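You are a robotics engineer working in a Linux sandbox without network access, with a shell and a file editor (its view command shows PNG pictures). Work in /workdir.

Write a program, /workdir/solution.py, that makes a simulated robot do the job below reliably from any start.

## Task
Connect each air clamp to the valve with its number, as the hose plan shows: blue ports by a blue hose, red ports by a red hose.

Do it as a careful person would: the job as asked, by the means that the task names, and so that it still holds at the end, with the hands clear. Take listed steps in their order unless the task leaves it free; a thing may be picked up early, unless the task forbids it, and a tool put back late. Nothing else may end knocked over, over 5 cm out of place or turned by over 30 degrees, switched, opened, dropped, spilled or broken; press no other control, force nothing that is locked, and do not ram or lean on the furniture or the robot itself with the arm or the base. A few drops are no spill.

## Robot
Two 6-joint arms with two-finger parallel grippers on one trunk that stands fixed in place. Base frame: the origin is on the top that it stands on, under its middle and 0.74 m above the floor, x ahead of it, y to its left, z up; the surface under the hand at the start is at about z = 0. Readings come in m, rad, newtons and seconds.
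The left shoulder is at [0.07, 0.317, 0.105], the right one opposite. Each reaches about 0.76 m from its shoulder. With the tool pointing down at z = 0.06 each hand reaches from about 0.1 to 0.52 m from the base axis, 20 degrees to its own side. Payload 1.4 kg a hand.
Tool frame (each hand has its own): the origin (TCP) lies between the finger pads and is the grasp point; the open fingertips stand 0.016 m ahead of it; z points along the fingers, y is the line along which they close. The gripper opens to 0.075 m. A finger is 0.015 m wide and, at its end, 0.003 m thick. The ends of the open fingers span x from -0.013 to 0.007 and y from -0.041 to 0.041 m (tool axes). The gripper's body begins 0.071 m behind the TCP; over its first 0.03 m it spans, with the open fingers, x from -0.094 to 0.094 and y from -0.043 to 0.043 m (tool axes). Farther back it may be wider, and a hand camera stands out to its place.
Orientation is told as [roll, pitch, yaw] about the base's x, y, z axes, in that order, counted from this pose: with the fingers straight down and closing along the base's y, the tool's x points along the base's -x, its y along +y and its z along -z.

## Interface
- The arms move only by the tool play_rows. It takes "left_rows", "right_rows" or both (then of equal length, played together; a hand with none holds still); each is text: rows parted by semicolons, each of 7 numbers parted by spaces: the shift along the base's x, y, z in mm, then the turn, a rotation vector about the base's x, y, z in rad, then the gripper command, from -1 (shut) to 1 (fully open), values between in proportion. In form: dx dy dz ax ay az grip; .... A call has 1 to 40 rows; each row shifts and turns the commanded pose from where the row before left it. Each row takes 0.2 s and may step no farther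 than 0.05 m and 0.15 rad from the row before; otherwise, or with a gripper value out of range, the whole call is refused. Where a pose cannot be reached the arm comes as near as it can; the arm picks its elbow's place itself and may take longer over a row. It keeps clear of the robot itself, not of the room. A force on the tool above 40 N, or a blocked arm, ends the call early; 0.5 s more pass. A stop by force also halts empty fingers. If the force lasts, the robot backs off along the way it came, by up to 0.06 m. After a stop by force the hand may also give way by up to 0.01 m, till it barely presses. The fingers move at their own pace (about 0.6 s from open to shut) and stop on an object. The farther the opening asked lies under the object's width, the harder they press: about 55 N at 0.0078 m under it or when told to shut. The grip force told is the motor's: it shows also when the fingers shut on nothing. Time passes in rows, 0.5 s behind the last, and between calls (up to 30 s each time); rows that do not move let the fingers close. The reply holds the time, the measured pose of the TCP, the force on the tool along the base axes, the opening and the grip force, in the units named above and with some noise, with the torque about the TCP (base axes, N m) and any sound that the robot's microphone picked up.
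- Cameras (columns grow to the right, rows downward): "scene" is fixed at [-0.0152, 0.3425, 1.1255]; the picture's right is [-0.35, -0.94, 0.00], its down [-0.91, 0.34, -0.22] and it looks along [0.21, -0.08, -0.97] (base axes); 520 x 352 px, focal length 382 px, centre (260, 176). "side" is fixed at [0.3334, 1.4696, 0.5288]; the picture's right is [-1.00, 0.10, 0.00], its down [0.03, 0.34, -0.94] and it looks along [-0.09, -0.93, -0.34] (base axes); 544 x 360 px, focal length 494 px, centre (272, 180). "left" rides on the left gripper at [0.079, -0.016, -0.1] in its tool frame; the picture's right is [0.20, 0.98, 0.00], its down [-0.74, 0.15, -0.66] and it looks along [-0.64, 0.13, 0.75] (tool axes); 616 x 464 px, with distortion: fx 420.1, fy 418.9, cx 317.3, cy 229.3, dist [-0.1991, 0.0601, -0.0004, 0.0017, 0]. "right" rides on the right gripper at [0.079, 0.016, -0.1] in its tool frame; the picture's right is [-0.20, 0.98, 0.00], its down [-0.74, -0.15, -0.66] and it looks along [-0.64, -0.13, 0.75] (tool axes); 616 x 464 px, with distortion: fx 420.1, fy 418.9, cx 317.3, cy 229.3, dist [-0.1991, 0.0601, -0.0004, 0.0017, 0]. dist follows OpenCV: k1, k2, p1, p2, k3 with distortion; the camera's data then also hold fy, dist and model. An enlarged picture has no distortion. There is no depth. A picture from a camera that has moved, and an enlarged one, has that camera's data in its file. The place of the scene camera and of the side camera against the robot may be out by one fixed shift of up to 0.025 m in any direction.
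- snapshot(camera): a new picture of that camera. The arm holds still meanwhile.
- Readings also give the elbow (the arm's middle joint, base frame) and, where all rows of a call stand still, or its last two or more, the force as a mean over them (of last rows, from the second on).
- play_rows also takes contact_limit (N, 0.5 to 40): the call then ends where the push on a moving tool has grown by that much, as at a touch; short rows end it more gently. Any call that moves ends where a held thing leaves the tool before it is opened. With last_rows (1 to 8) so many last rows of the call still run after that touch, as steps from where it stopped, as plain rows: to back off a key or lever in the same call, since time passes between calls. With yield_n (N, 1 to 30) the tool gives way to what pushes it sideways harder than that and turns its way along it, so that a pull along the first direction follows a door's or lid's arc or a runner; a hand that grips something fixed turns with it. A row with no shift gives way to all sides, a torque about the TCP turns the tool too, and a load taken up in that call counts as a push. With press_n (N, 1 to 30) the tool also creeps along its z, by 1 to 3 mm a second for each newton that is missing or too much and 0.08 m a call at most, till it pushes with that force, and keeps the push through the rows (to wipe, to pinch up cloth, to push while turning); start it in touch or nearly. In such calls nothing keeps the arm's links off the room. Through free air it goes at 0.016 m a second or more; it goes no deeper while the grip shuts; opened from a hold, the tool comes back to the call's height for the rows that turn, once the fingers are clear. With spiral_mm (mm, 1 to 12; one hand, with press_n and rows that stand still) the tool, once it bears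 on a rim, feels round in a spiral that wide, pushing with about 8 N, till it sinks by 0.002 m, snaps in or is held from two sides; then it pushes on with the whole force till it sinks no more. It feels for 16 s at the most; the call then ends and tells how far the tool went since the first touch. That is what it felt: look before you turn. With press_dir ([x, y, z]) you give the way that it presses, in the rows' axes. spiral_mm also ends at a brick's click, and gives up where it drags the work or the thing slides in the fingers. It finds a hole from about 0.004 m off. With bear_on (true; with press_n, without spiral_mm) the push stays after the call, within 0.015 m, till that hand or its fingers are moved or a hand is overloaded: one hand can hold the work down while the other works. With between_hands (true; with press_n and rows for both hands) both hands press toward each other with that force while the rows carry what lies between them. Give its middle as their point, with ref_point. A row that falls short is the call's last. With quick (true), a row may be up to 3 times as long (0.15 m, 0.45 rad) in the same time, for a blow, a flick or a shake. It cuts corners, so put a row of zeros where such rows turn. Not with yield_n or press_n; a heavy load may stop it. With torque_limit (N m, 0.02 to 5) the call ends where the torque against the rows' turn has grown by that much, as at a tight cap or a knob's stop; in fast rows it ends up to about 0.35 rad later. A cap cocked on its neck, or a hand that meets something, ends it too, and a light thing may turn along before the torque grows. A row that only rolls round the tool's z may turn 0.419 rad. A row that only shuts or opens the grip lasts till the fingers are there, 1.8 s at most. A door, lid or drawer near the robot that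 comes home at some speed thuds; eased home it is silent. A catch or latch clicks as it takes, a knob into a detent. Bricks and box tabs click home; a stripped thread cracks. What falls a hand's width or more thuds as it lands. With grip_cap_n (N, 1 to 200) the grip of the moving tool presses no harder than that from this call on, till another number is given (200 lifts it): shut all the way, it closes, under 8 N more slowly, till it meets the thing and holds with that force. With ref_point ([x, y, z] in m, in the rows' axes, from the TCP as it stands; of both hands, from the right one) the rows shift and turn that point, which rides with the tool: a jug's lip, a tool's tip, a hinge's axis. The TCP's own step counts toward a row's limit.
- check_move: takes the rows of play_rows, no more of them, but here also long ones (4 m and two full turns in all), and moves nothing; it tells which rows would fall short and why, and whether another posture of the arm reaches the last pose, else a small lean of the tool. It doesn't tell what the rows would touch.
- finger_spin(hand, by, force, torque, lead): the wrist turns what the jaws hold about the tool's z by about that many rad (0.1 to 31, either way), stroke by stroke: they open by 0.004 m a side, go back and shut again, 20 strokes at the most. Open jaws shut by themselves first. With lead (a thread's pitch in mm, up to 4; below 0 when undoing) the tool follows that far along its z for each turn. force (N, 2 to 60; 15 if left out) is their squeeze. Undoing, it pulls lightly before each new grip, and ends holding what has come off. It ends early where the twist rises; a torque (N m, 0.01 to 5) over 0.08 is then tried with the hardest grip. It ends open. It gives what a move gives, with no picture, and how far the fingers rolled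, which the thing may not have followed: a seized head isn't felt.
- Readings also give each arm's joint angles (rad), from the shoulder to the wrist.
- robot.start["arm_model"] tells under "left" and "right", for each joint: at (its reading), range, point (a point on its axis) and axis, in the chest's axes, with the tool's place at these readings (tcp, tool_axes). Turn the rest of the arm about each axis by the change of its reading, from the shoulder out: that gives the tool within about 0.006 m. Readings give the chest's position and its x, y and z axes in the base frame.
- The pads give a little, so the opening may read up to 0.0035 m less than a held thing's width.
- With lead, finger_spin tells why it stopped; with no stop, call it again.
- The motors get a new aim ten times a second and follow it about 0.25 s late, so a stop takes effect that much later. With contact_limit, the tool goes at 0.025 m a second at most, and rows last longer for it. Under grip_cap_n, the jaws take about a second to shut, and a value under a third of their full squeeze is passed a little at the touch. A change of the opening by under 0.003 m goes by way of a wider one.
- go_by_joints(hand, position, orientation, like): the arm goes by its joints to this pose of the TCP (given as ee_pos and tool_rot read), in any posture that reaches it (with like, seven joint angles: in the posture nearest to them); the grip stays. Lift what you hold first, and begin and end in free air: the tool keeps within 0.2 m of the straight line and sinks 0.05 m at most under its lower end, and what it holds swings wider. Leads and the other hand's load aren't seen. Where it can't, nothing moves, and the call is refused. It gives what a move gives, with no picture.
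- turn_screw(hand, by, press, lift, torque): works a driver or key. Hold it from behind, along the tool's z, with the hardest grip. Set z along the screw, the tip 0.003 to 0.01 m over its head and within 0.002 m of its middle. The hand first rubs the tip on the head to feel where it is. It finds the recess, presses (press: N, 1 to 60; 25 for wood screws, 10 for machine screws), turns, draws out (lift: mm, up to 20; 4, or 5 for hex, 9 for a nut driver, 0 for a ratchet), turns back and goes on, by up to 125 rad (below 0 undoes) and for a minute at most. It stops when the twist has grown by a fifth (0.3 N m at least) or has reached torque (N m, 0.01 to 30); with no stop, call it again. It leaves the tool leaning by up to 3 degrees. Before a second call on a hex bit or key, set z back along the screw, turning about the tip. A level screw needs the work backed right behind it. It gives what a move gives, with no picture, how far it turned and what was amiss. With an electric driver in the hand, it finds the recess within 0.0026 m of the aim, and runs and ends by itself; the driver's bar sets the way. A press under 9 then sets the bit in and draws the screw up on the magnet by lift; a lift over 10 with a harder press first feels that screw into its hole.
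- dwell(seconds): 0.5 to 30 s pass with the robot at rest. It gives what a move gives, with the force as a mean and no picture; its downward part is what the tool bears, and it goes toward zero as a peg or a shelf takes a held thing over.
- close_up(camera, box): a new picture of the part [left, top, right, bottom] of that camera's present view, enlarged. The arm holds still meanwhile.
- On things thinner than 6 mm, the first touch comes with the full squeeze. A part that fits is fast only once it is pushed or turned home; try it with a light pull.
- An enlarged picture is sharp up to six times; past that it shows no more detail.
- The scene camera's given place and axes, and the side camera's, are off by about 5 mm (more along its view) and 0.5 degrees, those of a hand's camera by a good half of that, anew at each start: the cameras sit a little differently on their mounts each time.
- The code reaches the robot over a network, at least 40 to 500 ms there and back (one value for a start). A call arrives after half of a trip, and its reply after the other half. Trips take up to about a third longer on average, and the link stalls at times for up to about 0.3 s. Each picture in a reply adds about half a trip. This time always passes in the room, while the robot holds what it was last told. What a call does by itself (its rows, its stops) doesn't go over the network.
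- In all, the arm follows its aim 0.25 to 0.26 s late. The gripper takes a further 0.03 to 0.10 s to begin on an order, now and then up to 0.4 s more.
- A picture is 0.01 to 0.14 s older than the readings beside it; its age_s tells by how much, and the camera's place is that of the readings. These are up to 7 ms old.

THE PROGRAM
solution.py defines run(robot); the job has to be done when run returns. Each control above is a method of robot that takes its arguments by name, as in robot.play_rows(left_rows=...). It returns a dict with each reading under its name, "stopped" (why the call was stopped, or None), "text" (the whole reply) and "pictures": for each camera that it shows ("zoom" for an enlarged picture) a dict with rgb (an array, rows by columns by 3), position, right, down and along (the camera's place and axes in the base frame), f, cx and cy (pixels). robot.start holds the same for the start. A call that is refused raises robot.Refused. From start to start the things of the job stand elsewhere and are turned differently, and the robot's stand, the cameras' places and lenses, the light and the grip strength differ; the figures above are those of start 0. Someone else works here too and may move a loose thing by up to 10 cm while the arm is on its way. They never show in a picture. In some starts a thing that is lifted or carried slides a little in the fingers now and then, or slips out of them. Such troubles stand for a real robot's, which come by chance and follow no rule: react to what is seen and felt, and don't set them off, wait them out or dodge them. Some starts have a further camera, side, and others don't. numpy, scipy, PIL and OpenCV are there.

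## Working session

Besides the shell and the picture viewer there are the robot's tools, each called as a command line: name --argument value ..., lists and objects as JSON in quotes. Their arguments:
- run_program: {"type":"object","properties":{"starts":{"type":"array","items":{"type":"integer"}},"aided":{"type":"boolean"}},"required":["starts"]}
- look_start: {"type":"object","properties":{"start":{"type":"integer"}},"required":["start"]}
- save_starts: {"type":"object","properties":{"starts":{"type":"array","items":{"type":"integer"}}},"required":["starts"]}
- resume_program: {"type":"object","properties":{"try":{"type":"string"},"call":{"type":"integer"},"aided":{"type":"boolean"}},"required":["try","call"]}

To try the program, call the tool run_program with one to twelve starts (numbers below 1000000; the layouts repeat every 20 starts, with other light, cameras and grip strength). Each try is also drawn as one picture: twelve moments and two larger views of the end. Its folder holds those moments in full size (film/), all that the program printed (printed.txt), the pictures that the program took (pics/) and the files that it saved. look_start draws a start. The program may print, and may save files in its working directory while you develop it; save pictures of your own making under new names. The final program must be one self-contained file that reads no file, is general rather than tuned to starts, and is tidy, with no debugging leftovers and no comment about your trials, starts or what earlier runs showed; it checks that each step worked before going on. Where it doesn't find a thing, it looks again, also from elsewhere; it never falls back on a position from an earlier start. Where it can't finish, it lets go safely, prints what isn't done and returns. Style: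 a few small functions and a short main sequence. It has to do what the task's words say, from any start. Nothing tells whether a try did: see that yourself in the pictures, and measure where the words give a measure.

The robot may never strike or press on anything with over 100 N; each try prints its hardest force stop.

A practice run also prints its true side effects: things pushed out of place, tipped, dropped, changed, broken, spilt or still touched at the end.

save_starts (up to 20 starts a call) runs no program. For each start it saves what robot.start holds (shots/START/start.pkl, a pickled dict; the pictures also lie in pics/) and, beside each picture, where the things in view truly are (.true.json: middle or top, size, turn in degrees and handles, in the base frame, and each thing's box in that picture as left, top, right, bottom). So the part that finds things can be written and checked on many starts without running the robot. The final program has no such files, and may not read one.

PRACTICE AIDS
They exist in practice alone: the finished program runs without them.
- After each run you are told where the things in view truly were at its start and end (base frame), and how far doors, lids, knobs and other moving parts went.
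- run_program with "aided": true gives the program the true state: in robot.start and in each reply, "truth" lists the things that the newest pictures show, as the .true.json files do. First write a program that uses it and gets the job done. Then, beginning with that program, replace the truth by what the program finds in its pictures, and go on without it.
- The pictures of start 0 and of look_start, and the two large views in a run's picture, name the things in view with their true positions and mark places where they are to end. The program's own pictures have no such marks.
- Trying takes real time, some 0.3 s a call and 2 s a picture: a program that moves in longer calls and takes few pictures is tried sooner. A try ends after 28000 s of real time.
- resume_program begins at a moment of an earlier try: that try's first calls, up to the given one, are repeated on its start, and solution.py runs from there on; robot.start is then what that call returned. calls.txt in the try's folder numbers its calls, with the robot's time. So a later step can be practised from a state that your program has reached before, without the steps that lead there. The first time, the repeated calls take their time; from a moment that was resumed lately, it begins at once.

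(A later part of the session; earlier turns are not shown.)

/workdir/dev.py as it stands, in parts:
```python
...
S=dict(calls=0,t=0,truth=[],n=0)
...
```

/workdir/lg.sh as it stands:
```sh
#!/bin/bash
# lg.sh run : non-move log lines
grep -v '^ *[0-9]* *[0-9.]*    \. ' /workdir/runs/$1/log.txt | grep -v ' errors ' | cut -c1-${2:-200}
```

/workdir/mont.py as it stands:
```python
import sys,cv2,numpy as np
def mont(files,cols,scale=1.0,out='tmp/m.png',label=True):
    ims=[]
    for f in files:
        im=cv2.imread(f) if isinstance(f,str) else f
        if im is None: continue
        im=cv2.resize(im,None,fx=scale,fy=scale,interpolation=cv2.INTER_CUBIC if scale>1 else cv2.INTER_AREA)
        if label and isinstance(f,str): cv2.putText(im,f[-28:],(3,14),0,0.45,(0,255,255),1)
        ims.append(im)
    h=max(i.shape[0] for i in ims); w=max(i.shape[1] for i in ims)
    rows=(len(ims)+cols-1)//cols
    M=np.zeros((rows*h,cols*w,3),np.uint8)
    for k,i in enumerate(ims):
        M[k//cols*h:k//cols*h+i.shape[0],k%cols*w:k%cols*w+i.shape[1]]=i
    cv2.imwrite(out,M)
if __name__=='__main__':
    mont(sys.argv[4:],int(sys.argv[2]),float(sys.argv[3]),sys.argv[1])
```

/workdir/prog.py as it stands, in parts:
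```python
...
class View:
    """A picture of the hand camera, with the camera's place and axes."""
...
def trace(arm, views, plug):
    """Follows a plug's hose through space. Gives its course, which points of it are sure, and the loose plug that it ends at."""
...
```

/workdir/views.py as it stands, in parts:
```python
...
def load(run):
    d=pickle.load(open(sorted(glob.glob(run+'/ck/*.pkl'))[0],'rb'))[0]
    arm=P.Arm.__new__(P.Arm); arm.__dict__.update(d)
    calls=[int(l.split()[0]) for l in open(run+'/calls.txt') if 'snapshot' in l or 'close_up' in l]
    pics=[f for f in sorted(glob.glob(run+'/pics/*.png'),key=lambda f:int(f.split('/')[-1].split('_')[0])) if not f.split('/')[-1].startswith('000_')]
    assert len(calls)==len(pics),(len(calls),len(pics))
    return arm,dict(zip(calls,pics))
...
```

View /tmp/m.png

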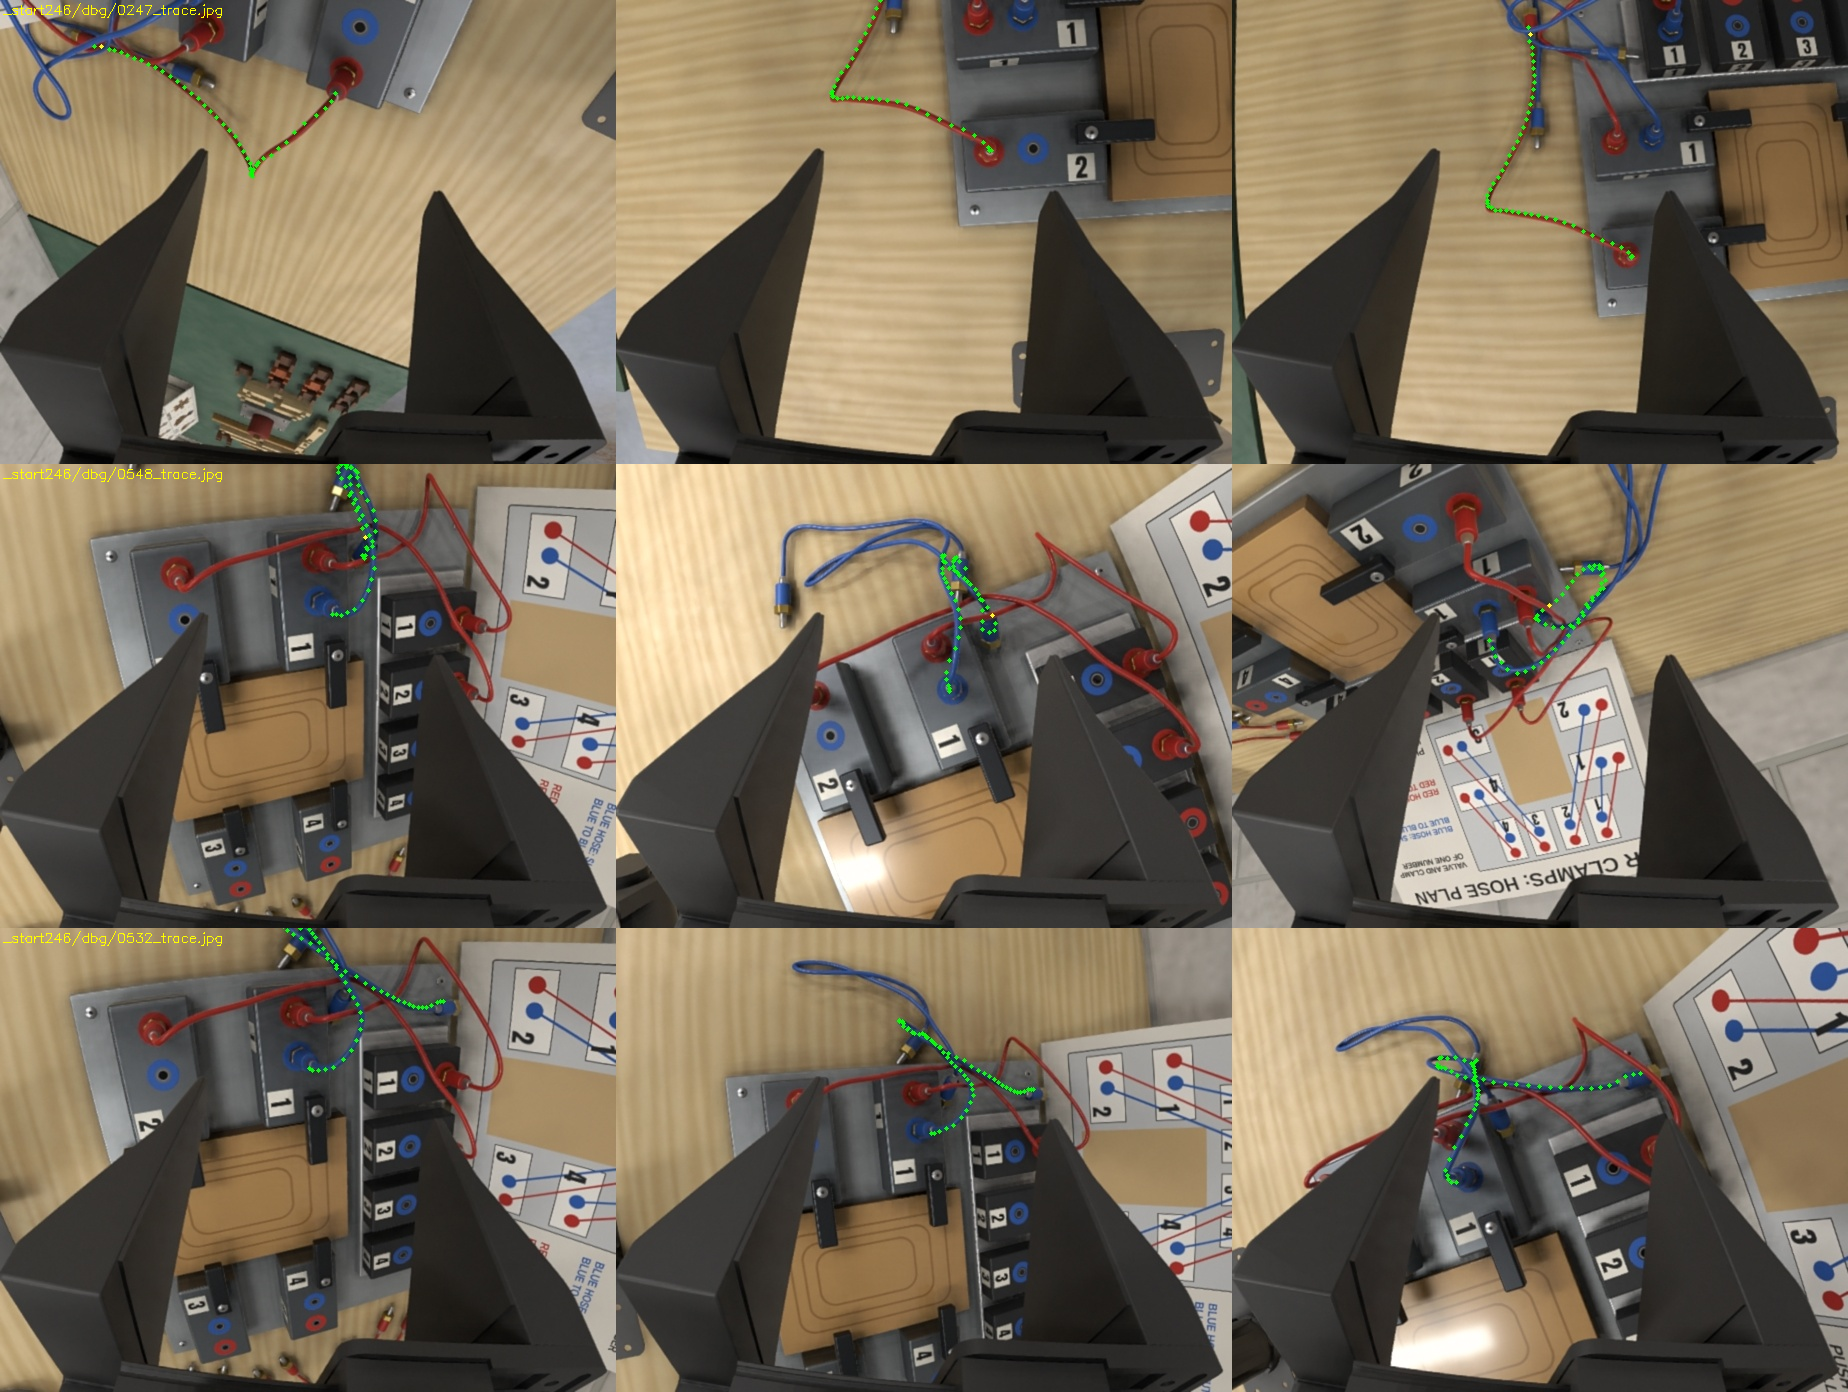

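```bash
cd /workdir && for x in "235 556 576" "234 466 487" "227 484 500" "229 470 480"; do set -- $x; echo == $1; awk -v a=$2 -v b=$3 '$1>=a && $1<=b' runs/045_start$1/log.txt | grep -E '   \. |ring|====' | cut -c1-165; done; python3 mont.py /tmp/m.png 2 1 runs/045_start235/dbg/057[0-9]_s*W.jpg runs/045_start234/dbg/048[0-2]_s*W.jpg
```

```text
== 235
 556  815.4    . 1 p [112.8 -97.1  70.3] h135 b-55 F [-0.1, 0.1, 10.7] M [-0.02, -0.06, -0.02] w13.7 g17 {'grip_cap_n': 15}  
 557  817.8    . 9 p [103.3 -85.5  63.4] h135 b-54 F [4.2, -2.3, 8.3] M [-0.12, -0.15, 0.01] w12.7 g13   
 558  819.1    . 1 p [102.9 -85.8  63.2] h135 b-54 F [5.2, -1.5, 9.4] M [-0.15, -0.13, 0.03] w12.4 g60 {'grip_cap_n': 200}  
 559  820.6    . 5 p [103.2 -87.3  62.3] h135 b-56 F [-3.2, 3.0, 16.5] M [0.02, 0.05, -0.07] w12.4 g60   
 561  823.1    . 8 p [ 99.1 -86.6  50.7] h135 b-54 F [1.1, -0.8, 19.2] M [-0.04, -0.05, -0.01] w12.4 g60   heard: snap
 562  824.4    . 4 p [104.9 -88.6  61.7] h135 b-56 F [-1.3, 1.8, 5.4] M [0.09, 0.12, -0.05] w12.4 g60   
 563  825.7    . 1 p [103.3 -87.7  58.6] h135 b-55 F [0.1, 1.5, 2.6] M [-0.03, 0.0, -0.03] w26.6 g0 {'grip_cap_n': 200}  
 564  826.9    . 3 p [ 76.5 -59.3  87.3] h135 b-55 F [0.6, -0.6, -0.8] M [-0.01, -0.05, 0.02] w26.6 g0   
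 565  826.9 ===== ('clamp', 3, 'red')
 566  828.2    . 1 p [ 75.  -60.1  85.6] h134 b-55 F [1.3, 0.1, 0.3] M [-0.03, 0.04, 0.02] w74.5 g0   
 567  832.5    . 18 p [  71.5 -198.6  203.8] h239 b25 F [-0.4, 0.9, -1.5] M [-0.02, -0.06, -0.01] w74.5 g0   
 569  838.6    . 25 p [ 142.1 -225.    47.1] h95 b-17 F [-5.7, 11.7, 6.8] M [0.1, -0.05, 0.25] w35.7 g0   
 570  840.4    . 3 p [ 144.8 -212.4   41.6] h98 b-14 F [-1.8, 2.1, 0.0] M [0.05, 0.02, 0.11] w35.9 g0  stopped in row 3 (left hand): the arm was blocked; the command
 571  843.3    . 11 p [ 149.3 -229.8   39.6] h94 b-19 F [-11.0, 15.5, 6.5] M [0.07, -0.04, 0.33] w35.5 g0   
 572  844.9    . 3 p [ 147.1 -216.2   33.6] h97 b-15 F [-3.3, 3.2, 1.2] M [0.07, 0.02, 0.12] w35.9 g0  stopped in row 3 (left hand): the arm was blocked; the command
 573  847.5    . 10 p [ 150.4 -234.9   41.8] h94 b-20 F [-5.1, 11.3, 6.6] M [0.11, -0.04, 0.33] w35.1 g0   
 574  849.0    . 3 p [ 144.  -218.9   34.9] h97 b-16 F [-0.3, 1.0, 2.5] M [0.1, 0.06, 0.09] w35.9 g0  stopped in row 3 (left hand): the arm was blocked; the commande
== 234
 466  816.9    . 4 p [102.1 -84.3  59.3] h135 b-56 F [-3.3, 2.0, 15.7] M [-0.04, -0.07, -0.01] w12.3 g50   
 468  820.4    . 8 p [ 97.9 -83.8  48.6] h135 b-54 F [0.0, 0.6, 18.2] M [-0.12, -0.17, -0.02] w12.3 g50   
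 469  822.4    . 5 p [ 97.3 -82.8  45.4] h135 b-54 F [-2.1, 1.4, 25.2] M [-0.06, -0.15, 0.02] w12.3 g50   heard: snap
 470  824.2    . 5 p [103.9 -85.1  59.1] h135 b-56 F [1.2, -0.2, -0.4] M [0.04, 0.01, -0.02] w12.3 g50   
 471  825.5    . 1 p [102.6 -84.3  58.2] h135 b-55 F [0.4, 0.5, -0.2] M [-0.04, -0.04, -0.04] w26.4 g0 {'grip_cap_n': 200}  
 472  826.9    . 3 p [ 76.4 -55.1  87.7] h135 b-55 F [0.9, -1.6, -0.4] M [0.01, -0.02, 0.04] w26.4 g0   
 473  826.9 ===== ('clamp', 3, 'red')
 474  829.0    . 1 p [ 75.3 -55.1  87.2] h135 b-55 F [-1.7, -0.4, -0.1] M [-0.01, -0.02, 0.0] w75.1 g0   
 475  833.8    . 18 p [  80.8 -178.8  195.2] h239 b25 F [-5.0, 2.6, -4.8] M [-0.03, 0.06, 0.01] w74.5 g0   
 477  838.9    . 23 p [ 121.4 -239.   190.4] h127 b-35 F [-0.3, -0.5, 0.0] M [0.0, -0.05, 0.02] w35.6 g0   left hand out of reach, approached as far as the arm can: 
 478  840.4    . 3 p [ 164.4 -265.8  211.2] h123 b-49 F [1.4, -0.7, 2.2] M [0.01, 0.0, -0.01] w35.6 g0   
 479  843.1    . 10 p [ 140.1 -266.   126.3] h101 b-32 F [2.3, -1.6, 3.1] M [-0.03, -0.02, -0.04] w35.6 g0  stopped in row 9 (left hand): the force on the tool passe
 482  845.4    . 1 p [ 135.4 -262.8  111. ] h101 b-30 F [5.4, -2.6, 4.0] M [0.03, 0.0, -0.01] w29.6 g0 {'grip_cap_n': 200}  
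 483  846.9    . 3 p [ 135.3 -261.5   97.1] h101 b-29 F [11.1, -5.2, 6.2] M [-0.05, -0.1, 0.01] w29.6 g0  stopped in row 3 (left hand): the force on the tool passed 
 484  848.2    . 1 p [ 133.3 -260.    89.2] h101 b-28 F [9.1, -4.1, 4.4] M [-0.05, -0.12, 0.0] w75.3 g0   
 485  849.8    . 15 p [ 132.9 -259.7  147.2] h101 b-33 F [2.1, -1.4, 4.2] M [0.01, -0.07, -0.04] w75.3 g0  stopped in row 4 (left hand): the force on the tool passed
 486  851.3    . 3 p [ 132.7 -260.4   83.4] h101 b-28 F [16.9, -7.2, 9.1] M [-0.06, -0.13, -0.03] w75.3 g0   
 487  852.8    . 3 p [ 126.  -216.2  106. ] h102 b-28 F [3.4, -1.9, 0.6] M [0.02, 0.02, 0.02] w75.3 g0   
== 227
 484  749.2    . 4 p [104.1 -89.8  72.1] h135 b-55 F [-1.4, 1.4, 11.2] M [-0.07, -0.08, -0.08] w12.4 g54   
 485  751.9    . 10 p [ 98.8 -88.9  59.8] h134 b-55 F [-6.2, 4.9, 27.4] M [-0.15, -0.11, 0.03] w12.4 g53   
 486  753.5    . 5 p [ 97.8 -88.6  56. ] h135 b-54 F [-3.5, 3.4, 28.3] M [-0.25, -0.24, 0.0] w12.4 g53   heard: snap
 487  755.2    . 5 p [104.6 -90.6  68.8] h134 b-56 F [-4.6, 4.7, 4.3] M [-0.26, -0.25, -0.05] w12.4 g53   
 488  756.2    . 1 p [103.2 -90.1  64.8] h135 b-55 F [-0.7, 0.2, 1.7] M [-0.02, 0.0, -0.03] w26.4 g0 {'grip_cap_n': 200}  
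 489  757.5    . 3 p [ 77.2 -62.5  94.8] h135 b-56 F [2.1, -0.8, 0.5] M [0.01, 0.03, 0.04] w26.4 g0   
 490  757.5 ===== ('clamp', 3, 'red')
 491  758.9    . 1 p [ 77.2 -61.6  94.6] h134 b-56 F [0.9, -0.9, -0.8] M [0.02, -0.03, 0.04] w74.8 g0   
 492  763.1    . 17 p [  67.6 -190.1  186.6] h224 b17 F [-5.3, 3.4, -5.7] M [0.06, 0.05, -0.05] w74.3 g0   
 494  766.8    . 23 p [ 122.7 -217.5  166.9] h133 b-27 F [-2.2, 8.9, -4.0] M [0.09, 0.16, 0.2] w36.1 g0   left hand out of reach, approached as far as the arm can: r
 495  768.0    . 3 p [ 147.4 -222.3  160. ] h134 b-31 F [-3.3, 15.6, -4.1] M [0.18, 0.03, 0.25] w35.7 g0   
 496  769.9    . 12 p [ 140.6 -214.5  154.8] h125 b-31 F [1.2, -0.9, -0.9] M [0.09, 0.04, 0.03] w36.1 g0  stopped in row 5 (left hand): the arm was blocked; the comm
 497  773.0    . 12 p [  76.4 -198.8  208.3] h222 b13 F [-1.1, 1.0, -0.8] M [0.01, -0.02, -0.02] w36.1 g0   
 498  774.5    . 3 p [ 116.3 -201.2  220.3] h222 b11 F [-4.0, 0.1, -2.3] M [-0.03, 0.01, 0.02] w36.1 g0   
 499  779.7    . 23 p [ 183.5 -286.9   54.9] h90 b-37 F [-4.1, 1.8, -0.4] M [0.0, 0.03, 0.02] w36.1 g0   
== 229
 470  776.6    . 8 p [108.  -91.7  85.2] h135 b-52 F [2.0, -0.3, 3.1] M [-0.07, -0.14, 0.04] w13.8 g56   
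 471  778.3    . 4 p [107.9 -90.5  79.7] h135 b-52 F [0.1, 0.6, 9.8] M [-0.03, -0.09, 0.01] w13.8 g56   
 472  781.1    . 10 p [103.5 -88.8  64.5] h135 b-51 F [-0.8, 0.3, 20.0] M [-0.16, -0.18, 0.01] w13.8 g56   heard: snap
 473  782.7    . 4 p [108.5 -91.9  76.6] h135 b-53 F [-0.1, -0.7, -0.6] M [-0.22, -0.16, 0.04] w13.8 g56   
 474  783.9    . 1 p [103.5 -89.5  72.5] h135 b-52 F [1.5, -0.5, -0.2] M [-0.02, -0.03, 0.02] w25.9 g0 {'grip_cap_n': 200}  
 475  785.2    . 3 p [ 77.1 -61.  102.5] h136 b-51 F [1.9, -1.4, -0.6] M [-0.01, -0.05, 0.06] w25.9 g0   
 476  785.2 ===== ('clamp', 3, 'red')
 477  787.1    . 1 p [ 76.9 -60.5 102.6] h135 b-51 F [0.4, -0.4, 0.5] M [-0.01, 0.01, 0.0] w74.6 g0   
 478  792.1    . 20 p [  76.2 -214.5  203. ] h45 b28 F [0.1, -0.6, 0.2] M [-0.03, 0.02, 0.02] w74.6 g0   heard: pop
 480  796.4    . 14 p [ 183.2 -265.1   56.9] h99 b-16 F [0.7, -1.4, 0.3] M [0.0, 0.03, -0.02] w35.6 g0   
```

View /tmp/m.png

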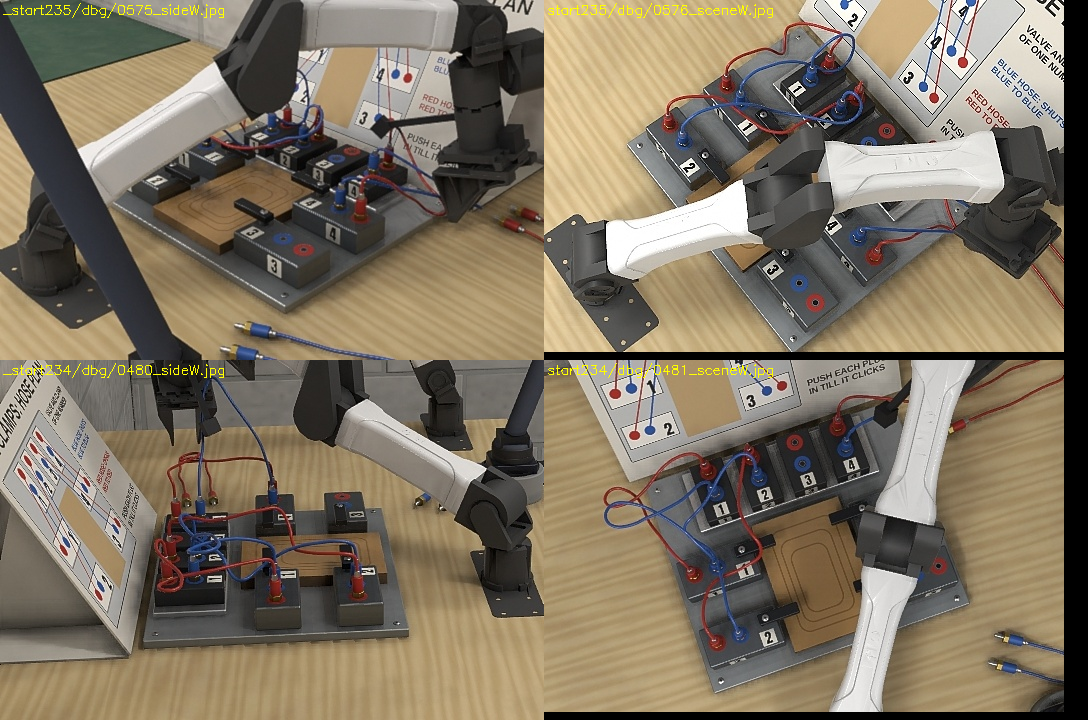

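```bash
cd /workdir && ls runs/045_start234/pics | head -3; ls runs/045_start234/pics | wc -l; sed -n 1,30p views.py; python3 - <<'E'
from views import *
import mont
fs=[]
for s,cs in ((235,(530,569)),(234,(444,477)),(227,(462,494)),(229,(436,480))):
    arm,pics=load('runs/045_start%d'%s); L=[(c,f) for c,f in pics.items() if cs[0]<=c<=cs[1]]; print(s,[(c,f[-14:]) for c,f in L]); fs+=[f for c,f in L if 'left' in f][-2:]+[f for c,f in L if 'zoom' in f][-1:]
mont.mont(fs,3,0.8,'/tmp/m.png')
E
```

```text
000_left.json
000_left.png
000_right.json
342
import sys,glob,pickle,json,cv2,numpy as np
import prog as P, dev
dev.S['offline']=True
def load(run):
    d=pickle.load(open(sorted(glob.glob(run+'/ck/*.pkl'))[0],'rb'))[0]
    arm=P.Arm.__new__(P.Arm); arm.__dict__.update(d)
    calls=[int(l.split()[0]) for l in open(run+'/calls.txt') if 'snapshot' in l or 'close_up' in l]
    pics=[f for f in sorted(glob.glob(run+'/pics/*.png'),key=lambda f:int(f.split('/')[-1].split('_')[0])) if not f.split('/')[-1].startswith('000_')]
    assert len(calls)==len(pics),(len(calls),len(pics))
    return arm,dict(zip(calls,pics))
def view(arm,f):
    c=json.load(open(f[:-4]+'.json')); rgb=cv2.imread(f)[:,:,::-1]
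    A=np.stack([c[k] for k in('right','down','along')],1); U,_,V=np.linalg.svd(A@arm.mount[1].T); R=U@V; p=np.array(c['position'])-R@arm.mount[0]
    q=arm.chain.joints(p,R); zoom='zoom' in f
    return arm.view(dict(c,rgb=cv2.GaussianBlur(rgb*arm.gain,(0,0),0.8 if zoom else 0.4)),q)
def filled_at(run,call):
    fs=[f for f in sorted(glob.glob(run+'/ck/*.pkl')) if int(f[-8:-4])<=call]
    return pickle.load(open(fs[-1],'rb'))[0]['filled']
235 [(534, 's/585_left.png'), (536, 's/587_left.png'), (538, 's/589_left.png'), (540, 's/591_zoom.png'), (546, 's/598_zoom.png'), (550, 's/602_zoom.png'), (560, 's/612_zoom.png'), (565, 's/617_zoom.png'), (568, 's/620_left.png')]
234 [(445, 's/497_left.png'), (447, 's/499_zoom.png'), (453, 's/505_zoom.png'), (458, 's/510_zoom.png'), (467, 's/520_zoom.png'), (473, 's/526_zoom.png'), (476, 's/529_left.png')]
227 [(463, 's/511_left.png'), (465, 's/513_left.png'), (467, 's/515_zoom.png'), (473, 's/522_zoom.png'), (479, 's/528_zoom.png'), (490, 's/539_zoom.png'), (493, 's/542_left.png')]
229 [(437, 's/486_left.png'), (439, 's/488_left.png'), (441, 's/491_zoom.png'), (450, 's/500_zoom.png'), (457, 's/507_zoom.png'), (462, 's/512_zoom.png'), (466, 's/516_zoom.png'), (476, 's/527_zoom.png'), (479, 's/530_left.png')]
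```

View /tmp/m.png

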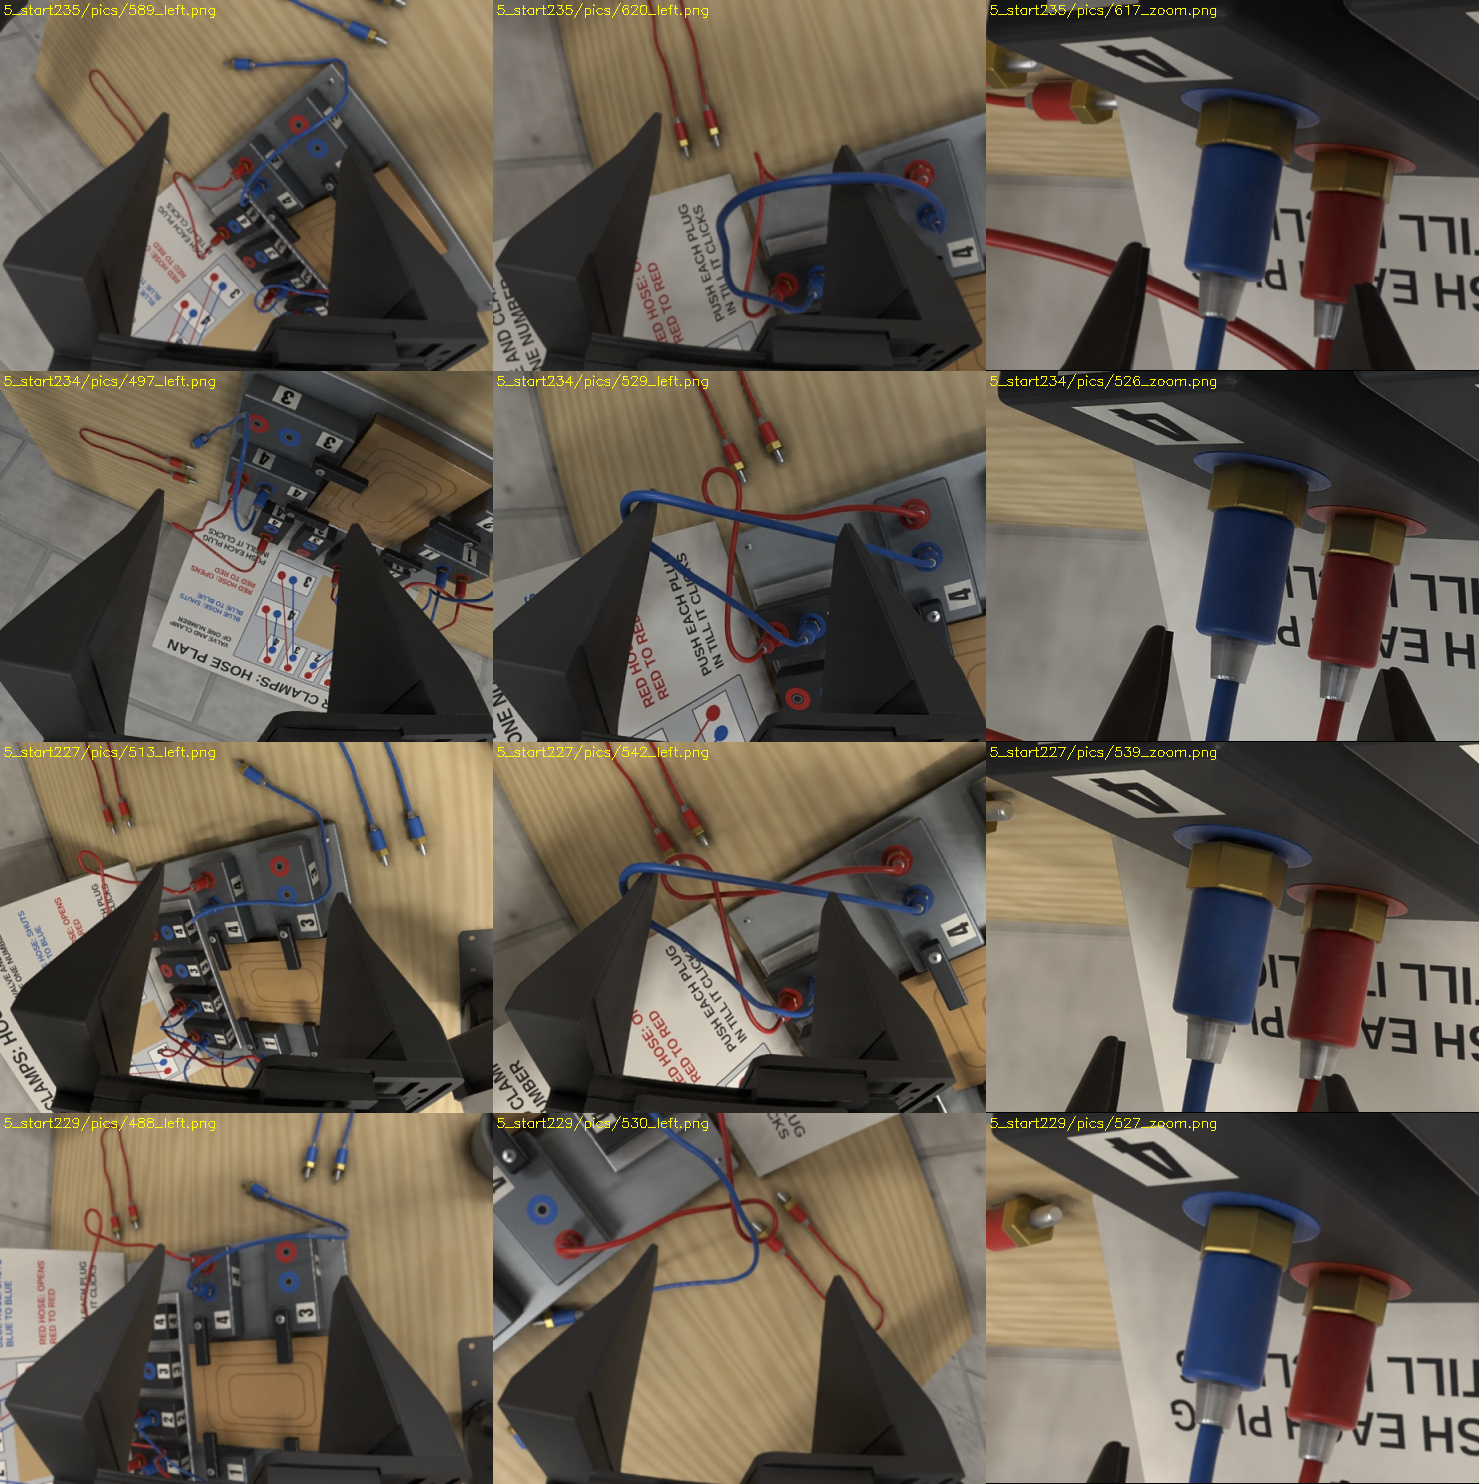

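```bash
cd /workdir && python3 - <<'E'
import glob,re,numpy as np
from collections import defaultdict
D=defaultdict(list)
for f in sorted(glob.glob('runs/04[15]*/log.txt')):
    L=[l for l in open(f) if '   . ' not in l]
    for i,l in enumerate(L):
        w=l.split()
        if w[2]=='=====': key=''.join(re.findall(r"'(\w)\w+', (\d), '(\w)",l)[0])
        if w[2]=='trace' and int(w[3])>2:
            a=re.findall(r'\):([-\d.]+)/(\d+)',l)
            nxt=L[i+1].split()[2]
            if a and nxt!='survey' and np.mean([int(c)>1 for c in w[4]])>0.8:
                D[int(w[3])].append((max(float(x[0]) for x in a),float(w[6]),f[5:17],w[0],key,len(a),max(a)[1]))
for n in sorted(D):
    v=sorted(D[n]); print(n,len(v),np.percentile([x[0] for x in v],[5,25,50,75]),np.percentile([x[1] for x in v],[50,75,90,95,100]))
    for x in v[:8]: print('   ',x)
    print('  by denied'); 
    for x in sorted(v,key=lambda x:-x[1])[:6]: print('   ',x)
print(np.bincount([int(x[-1]) for n in D for x in D[n]])[44:])
E
```

```text
3 220 [1.59  1.8   1.895 1.93 ] [0.02  0.05  0.081 0.14  0.24 ]
    (1.29, 0.07, '045_start246', '963', 'c3b', 1, '52')
    (1.43, 0.05, '041_start222', '709', 'c4r', 1, '54')
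    (1.43, 0.14, '041_start226', '518', 'v2b', 1, '45')
    (1.44, 0.07, '045_start233', '117', 'v1b', 1, '56')
    (1.47, 0.24, '045_start246', '548', 'v1b', 1, '51')
    (1.48, 0.14, '045_start242', '120', 'v1b', 1, '56')
    (1.5, 0.02, '041_start215', '430', 'v4b', 1, '50')
    (1.5, 0.07, '041_start216', '836', 'v1b', 1, '45')
  by denied
    (1.47, 0.24, '045_start246', '548', 'v1b', 1, '51')
    (1.61, 0.22, '045_start236', '542', 'v4b', 1, '52')
    (1.66, 0.21, '041_start214', '512', 'v4b', 1, '51')
    (1.63, 0.19, '045_start232', '306', 'v2b', 1, '51')
    (1.7, 0.18, '041_start215', '606', 'v3b', 1, '51')
    (1.71, 0.17, '041_start210', '132', 'v1b', 1, '53')
4 29 [1.748 1.94  2.11  2.19 ] [0.08  0.11  0.202 0.216 0.23 ]
    (1.55, 0.2, '045_start235', '1098', 'c4r', 1, '56')
    (1.74, 0.08, '041_start216', '775', 'v1b', 2, '56')
    (1.76, 0.1, '041_start216', '989', 'v2b', 1, '46')
    (1.81, 0.22, '045_start235', '1265', 'c4b', 1, '52')
    (1.86, 0.14, '045_start230', '110', 'v1b', 1, '50')
    (1.86, 0.19, '041_start226', '856', 'c3b', 1, '53')
    (1.93, 0.23, '045_start229', '133', 'v1b', 1, '53')
    (1.94, 0.21, '041_start214', '142', 'v1b', 1, '53')
  by denied
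    (1.93, 0.23, '045_start229', '133', 'v1b', 1, '53')
    (1.81, 0.22, '045_start235', '1265', 'c4b', 1, '52')
    (1.94, 0.21, '041_start214', '142', 'v1b', 1, '53')
    (1.55, 0.2, '045_start235', '1098', 'c4r', 1, '56')
    (1.86, 0.19, '041_start226', '856', 'c3b', 1, '53')
    (2.02, 0.15, '045_start227', '124', 'v1b', 1, '52')
5 11 [1.79 2.18 2.24 2.32] [0.08  0.25  0.32  0.445 0.57 ]
    (1.55, 0.57, '045_start228', '475', 'v4b', 1, '51')
    (2.03, 0.21, '041_start222', '596', 'c4r', 1, '49')
    (2.16, 0.06, '041_start222', '574', 'c4r', 1, '56')
    (2.2, 0.08, '041_start222', '557', 'c4r', 1, '56')
    (2.2, 0.29, '045_start232', '487', 'v4r', 1, '53')
    (2.24, 0.32, '041_start217', '548', 'v4b', 1, '51')
    (2.27, 0.04, '041_start214', '533', 'v4b', 1, '50')
    (2.28, 0.04, '045_start246', '774', 'v4r', 1, '51')
  by denied
    (1.55, 0.57, '045_start228', '475', 'v4b', 1, '51')
    (2.24, 0.32, '041_start217', '548', 'v4b', 1, '51')
    (2.2, 0.29, '045_start232', '487', 'v4r', 1, '53')
    (2.03, 0.21, '041_start222', '596', 'c4r', 1, '49')
    (2.2, 0.08, '041_start222', '557', 'c4r', 1, '56')
    (2.36, 0.08, '041_start212', '287', 'v2b', 1, '50')
6 1 [2.38 2.38 2.38 2.38] [0.46 0.46 0.46 0.46 0.46]
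    (2.38, 0.46, '041_start226', '924', 'c3b', 1, '53')
  by denied
    (2.38, 0.46, '041_start226', '924', 'c3b', 1, '53')
[ 0  8  3  3  1  7 35 77 62 42  9  5  9]
```

```bash
cd /workdir && cat > t45.py <<'E'
import sys,glob,pickle,cv2,numpy as np,time
import prog as P, dev
from prog import *
dev.S['offline']=True
class Fake: pass
def cases(pattern):
    for run in sorted(glob.glob('runs/%s*'%pattern)):
        views=[]
        for f in sorted(glob.glob(run+'/dbg/*trace.pkl')):
            V,plug,loose,un=pickle.load(open(f,'rb'))
            V=[View(dict(p,rgb=p['rgb'].astype(np.float32)),e,a) for p,e,a in V]
            views=V if len(V)==2 else views+V
            arm=Fake(); arm.loose=loose; arm.unhidden=np.float32(un); arm.dice=np.random.default_rng(0)
            yield f,arm,views,plug
if __name__=='__main__':
    out=[]
    dev.log=lambda *a:out.append(a)
    for f,arm,views,plug in cases(sys.argv[1]):
        if len(views)<3 or abs(plug.centre[0]-0.01)>1e-4: continue
        c,s,end=trace(arm,views,plug); a=out[-1][-1]
        if not end: continue
        arm.loose=arm.loose+[plug]
        c2,s2,back=trace(arm,views,end)
        if back is not plug: print(f[5:-10],len(views),a,'| back',out[-1][-1],'OK' if back is plug else 'none' if not back else 'OTHER')
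        else: print('.',end='')
E
time python3 t45.py 045
```

```text
.045_start227/dbg/0122 3 (9,209):1.65/52 | back  none
...........045_start229/dbg/0327 3 (158,-278):1.70/45 | back  none
....045_start230/dbg/0110 4 (3,232):1.85/51 | back  none
045_start230/dbg/0306 3 (-38,-214):1.89/51 | back  none
.........045_start232/dbg/0487 5 (-107,-279):2.21/54 | back  none
....045_start233/dbg/0514 3 (-31,-232):1.65/50 | back  none
...............................
real	0m48.545s
user	0m48.239s
sys	0m0.257s
```

```bash
cd /workdir && cat > t46.py <<'E'
from t45 import *
out=[]
dev.log=lambda *a:out.append(a)
for f,arm,views,plug in cases('045_start246'):
    if not('0548' in f or '0546' in f): continue
    print([(p.colour,(p.centre*1000).round(),p.axis.round(2)) for p in arm.loose])
    for k in range(4):
        trace(arm,views,plug); print(f[-14:],out[-1][-1])
    arm.loose=arm.loose+[plug]
    for e in arm.loose[:-1]:
        if e.colour==plug.colour:
            for k in range(2): trace(arm,views,e); print('  from',(e.centre*1000).round(),out[-1][-1])
E
python3 t46.py
```

```text
[('blue', array([ 51., 222.,   8.]), array([-0.5 , -0.87, -0.  ])), ('red', array([128., 217.,   8.]), array([-0.73,  0.61,  0.3 ])), ('blue', array([-103.,  266.,    8.]), array([-0.34, -0.94, -0.  ])), ('blue', array([ 53., 163.,  20.]), array([-0.17, -0.94,  0.3 ]))]
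0546_trace.pkl (51,222):1.05/47
0546_trace.pkl (51,222):1.12/46
0546_trace.pkl 
0546_trace.pkl (51,222):1.13/48
  from [ 51. 222.   8.] 
  from [ 51. 222.   8.] (53,163):0.58/56
  from [-103.  266.    8.] 
  from [-103.  266.    8.] 
  from [ 53. 163.  20.] 
  from [ 53. 163.  20.] 
[('blue', array([ 51., 222.,   8.]), array([-0.5 , -0.87, -0.  ])), ('red', array([128., 217.,   8.]), array([-0.73,  0.61,  0.3 ])), ('blue', array([-103.,  266.,    8.]), array([-0.34, -0.94, -0.  ])), ('blue', array([ 53., 163.,  20.]), array([-0.17, -0.94,  0.3 ]))]
0548_trace.pkl 
0548_trace.pkl 
0548_trace.pkl 
0548_trace.pkl 
  from [ 51. 222.   8.] 
  from [ 51. 222.   8.] (10,127):1.47/51
  from [-103.  266.    8.] 
  from [-103.  266.    8.] (10,127):1.36/50
  from [ 53. 163.  20.] 
  from [ 53. 163.  20.] 
```

```bash
cd /workdir && (./lg.sh 045_start235 220 | awk '$1>=637 && $1<=830'; echo; ./lg.sh 045_start246 220 | awk '$1>=934 && $1<=1070' )| grep -E "tow|=====|lying|FAILED|touch|raked|held|hose width" | sed 's/TRUE.*yaw/yaw/; s/| true.*//' | cut -c1-130; R=runs/045_start235; Q=runs/045_start246; python3 - <<'E'
from views import *
import mont
fs=[]
for s,cs in ((235,(637,790)),(246,(934,1060))):
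    arm,pics=load('runs/045_start%d'%s); L=[(c,f) for c,f in pics.items() if cs[0]<=c<=cs[1]]; fs+=[f for c,f in L if 'zoom' in f]; print([(c,f[-12:-9]) for c,f in L if 'zoom' in f])
mont.mont(fs,5,0.55,'/tmp/m.png')
E
```

```text
 637  935.3 ===== ('valve', 3, 'red')
 646  954.2 lying [  49.6 -270.5   13.7] [ 0.62 -0.74 -0.26] 0.81 1 yaw 129.0 tilt 1 
 652  960.8 touch [-0.23 -1.04  1.87] 26.99 skew 56 lean 12 tilt 10
 656  963.9 held [ 2.   0.6 12.3] phi 122 was 78 support 0.09 yaw 129.0 tilt 1 
 656  963.9 held [-8.95  0.32  9.77] phi 69 was 78 support 0.11 yaw 129.0 tilt 1 
 656  963.9 FAILED ('valve', 3, 'red') the plug is not seen between the fingers
 671  986.5 tow 6 [  83.1 -323.4    9.2] at [  51.2 -285.8   20.7] way -57 slope -0.02 h123 b-15 0.51
 677  998.3 hose width 2.70 [0.43 0.56 0.06]
 677  998.3 tow to [ -92.5 -288.8   25.2] h-130
 679 1003.7 hose width 2.70
 690 1018.0 lying [ -74.4 -306.    10.5] [ 0.37 -0.93  0.01] 0.84 1 yaw 26.0 tilt 90 
 695 1023.7 touch [ 0.28 -2.03  2.95] 25.10 skew 44 lean 17 tilt 10
 699 1026.6 held [ 0.1  0.6 12.5] phi 97 was 72 support 0.11 yaw 26.0 tilt 90 
 699 1026.6 held [-8.09  0.79  9.94] phi 91 was 72 support 0.19 yaw 26.0 tilt 90 
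 699 1026.6 FAILED ('valve', 3, 'red') the plug is not seen between the fingers
 724 1056.2 tow 7 [ -18.3 -365.7   12.2] at [ -10.1 -314.2   17.5] way -103 slope -0.39 h77 b0 0.50
 732 1071.5 hose width 2.00 [ 0.03 -0.09  2.71]
 732 1071.5 tow to [  -7.4 -250.8   25.5] h20
 734 1075.7 hose width 3.40
 747 1097.5 lying [ -55.9 -285.2    9.6] [ 0.33 -0.95 -0.01] 0.83 1 yaw 26.0 tilt 90 
 749 1099.3 lying [ -55.4 -285.5   10. ] [ 0.35 -0.94  0.01] 0.85 1 yaw 26.0 tilt 90 
 755 1105.9 touch [-1.55  0.01  0.54] 19.70 skew 45 lean 7 tilt 0
 756 1106.9 FAILED ('valve', 3, 'red') the fingers did not close on the plug
 767 1118.3 tow 7 [ -84.9 -279.9   13.1] at [ -93.9 -226.2   21.2] way -105 slope -0.05 h75 b0 0.18
 774 1132.2 hose width 3.10 [-1.31 -0.32 -3.35]
 774 1132.2 tow to [  -7.4 -230.8   25.5] h20
 776 1136.4 hose width 2.90
 778 1138.6 FAILED ('valve', 3, 'red') its plug could not be picked up
 782 1140.8 ===== ('valve', 3, 'red')
 795 1164.6 lying [ -46.3 -253.4   14.1] [-0.96  0.05 -0.27] 0.86 1 yaw 26.0 tilt 90 
 800 1170.1 touch [-0.55 -0.72 -3.93] 19.72 skew 0 lean 12 tilt 0
 803 1172.0 held [ 9.3 -0.3 11.9] phi 86 was 78 support 0.09 yaw 26.0 tilt 90 
 803 1172.0 held [12.6  0.1 12.6] phi 78 was 78 support 0.84 yaw 26.0 tilt 90 
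 803 1172.0 FAILED ('valve', 3, 'red') the plug does not sit well between the fingers
 810 1179.6 ===== ('valve', 3, 'red')
 821 1197.6 lying [ -80.5 -282.4   15.7] [-0.94 -0.28 -0.18] 0.65 1 yaw 26.0 tilt 90 
 824 1201.5 touch [ 0.17  0.4  -4.64] 21.14 skew 0 lean 28 tilt 0
 827 1203.7 held [ 7.9  0.2 14.7] phi 62 was 63 support 0.78 yaw 26.0 tilt 90 
 934 1534.1 ===== ('clamp', 3, 'blue')
 939 1544.0 lying [  51.  -204.1   15.8] [ 0.98  0.01 -0.17] 0.53 1 yaw -26.0 tilt 1 
 941 1551.4 lying [  53.2 -198.9   11. ] [ 1.   -0.01 -0.1 ] 0.71 2 yaw -26.0 tilt 1 
 947 1561.1 touch [15.9 -5.2 11.3] 35.95 skew 16 lean 19 tilt -30
 948 1562.2 FAILED ('clamp', 3, 'blue') a finger could not get down beside the plug
 963 1584.0 tow 13 [  45.3 -199.7    8. ] at [ -46.9 -190.    54.3] way -28 slope -0.44 h152 b0 0.99
 971 1598.2 hose width 3.60 [ 1.94 -1.33 -6.24]
 971 1598.2 tow to [-159.7 -316.8   25.5] h-140
 973 1603.1 hose width 3.60
 980 1617.7 lying [ -80.7 -248.9   12.4] [ 0.76  0.65 -0.09] 0.77 1 yaw -26.0 tilt 1 
 985 1625.2 touch [0.97 1.66 9.14] 31.55 skew 0 lean 33 tilt 0
 985 1625.2 FAILED ('clamp', 3, 'blue') a finger could not get down beside the plug
1000 1647.0 tow 8 [ -93.8 -248.2    8. ] at [-138.9 -291.9   29.6] way 45 slope -0.25 h-135 b0 0.24
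1005 1657.3 hose width 3.10 [-0.14 -0.78 -9.12]
1005 1657.3 tow to [ -81.1 -319.    25.5] h-130
1007 1661.1 hose width 3.10
1014 1675.7 lying [ -28.4 -264.6   10.9] [ 0.76  0.65 -0.02] 0.81 1 yaw -26.0 tilt 1 
1017 1680.7 touch [ 0.82  1.4  -0.41] 20.57 skew 0 lean 32 tilt 0
1020 1683.2 held [-0.   0.4 11.8] phi 97 was 58 support 0.11 yaw -26.0 tilt 1 
1020 1683.2 held [-3.34  1.    9.8 ] phi 98 was 58 support 0.24 yaw -26.0 tilt 1 
1020 1683.2 FAILED ('clamp', 3, 'blue') the plug is not seen between the fingers
1037 1709.3 tow 7 [ -72.4 -210.4    8. ] at [-112.8 -246.8   17.5] way 68 slope -0.13 h68 b0 0.10
1043 1720.8 hose width 3.50 [ 0.29 -1.12  0.59]
1043 1720.8 tow to [ -52.  -298.5   25.5] h120
1045 1725.1 hose width 3.50
1047 1727.8 FAILED ('clamp', 3, 'blue') its plug could not be picked up
1051 1730.7 ===== ('clamp', 3, 'blue')
1058 1746.5 lying [ -18.9 -272.9   10. ] [ 0.13  0.99 -0.03] 0.81 1 yaw -26.0 tilt 1 
1061 1751.3 touch [0.26 0.77 0.85] 19.96 skew 0 lean 7 tilt 0
1064 1753.7 held [ 1.8  0.4 10.2] phi 82 was 83 support 0.82 yaw -26.0 tilt 1 
[(637, '692'), (646, '701'), (656, '711'), (657, '712'), (658, '713'), (690, '746'), (699, '755'), (700, '756'), (701, '757'), (747, '805'), (749, '807'), (757, '815'), (758, '816'), (779, '837'), (780, '838'), (784, '842')]
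[(934, '997'), (939, '002'), (941, '005'), (949, '013'), (950, '014'), (980, '044'), (986, '050'), (987, '051'), (1014, '079'), (1020, '085'), (1021, '086'), (1022, '087'), (1048, '114'), (1049, '115'), (1053, '119'), (1058, '124')]
```

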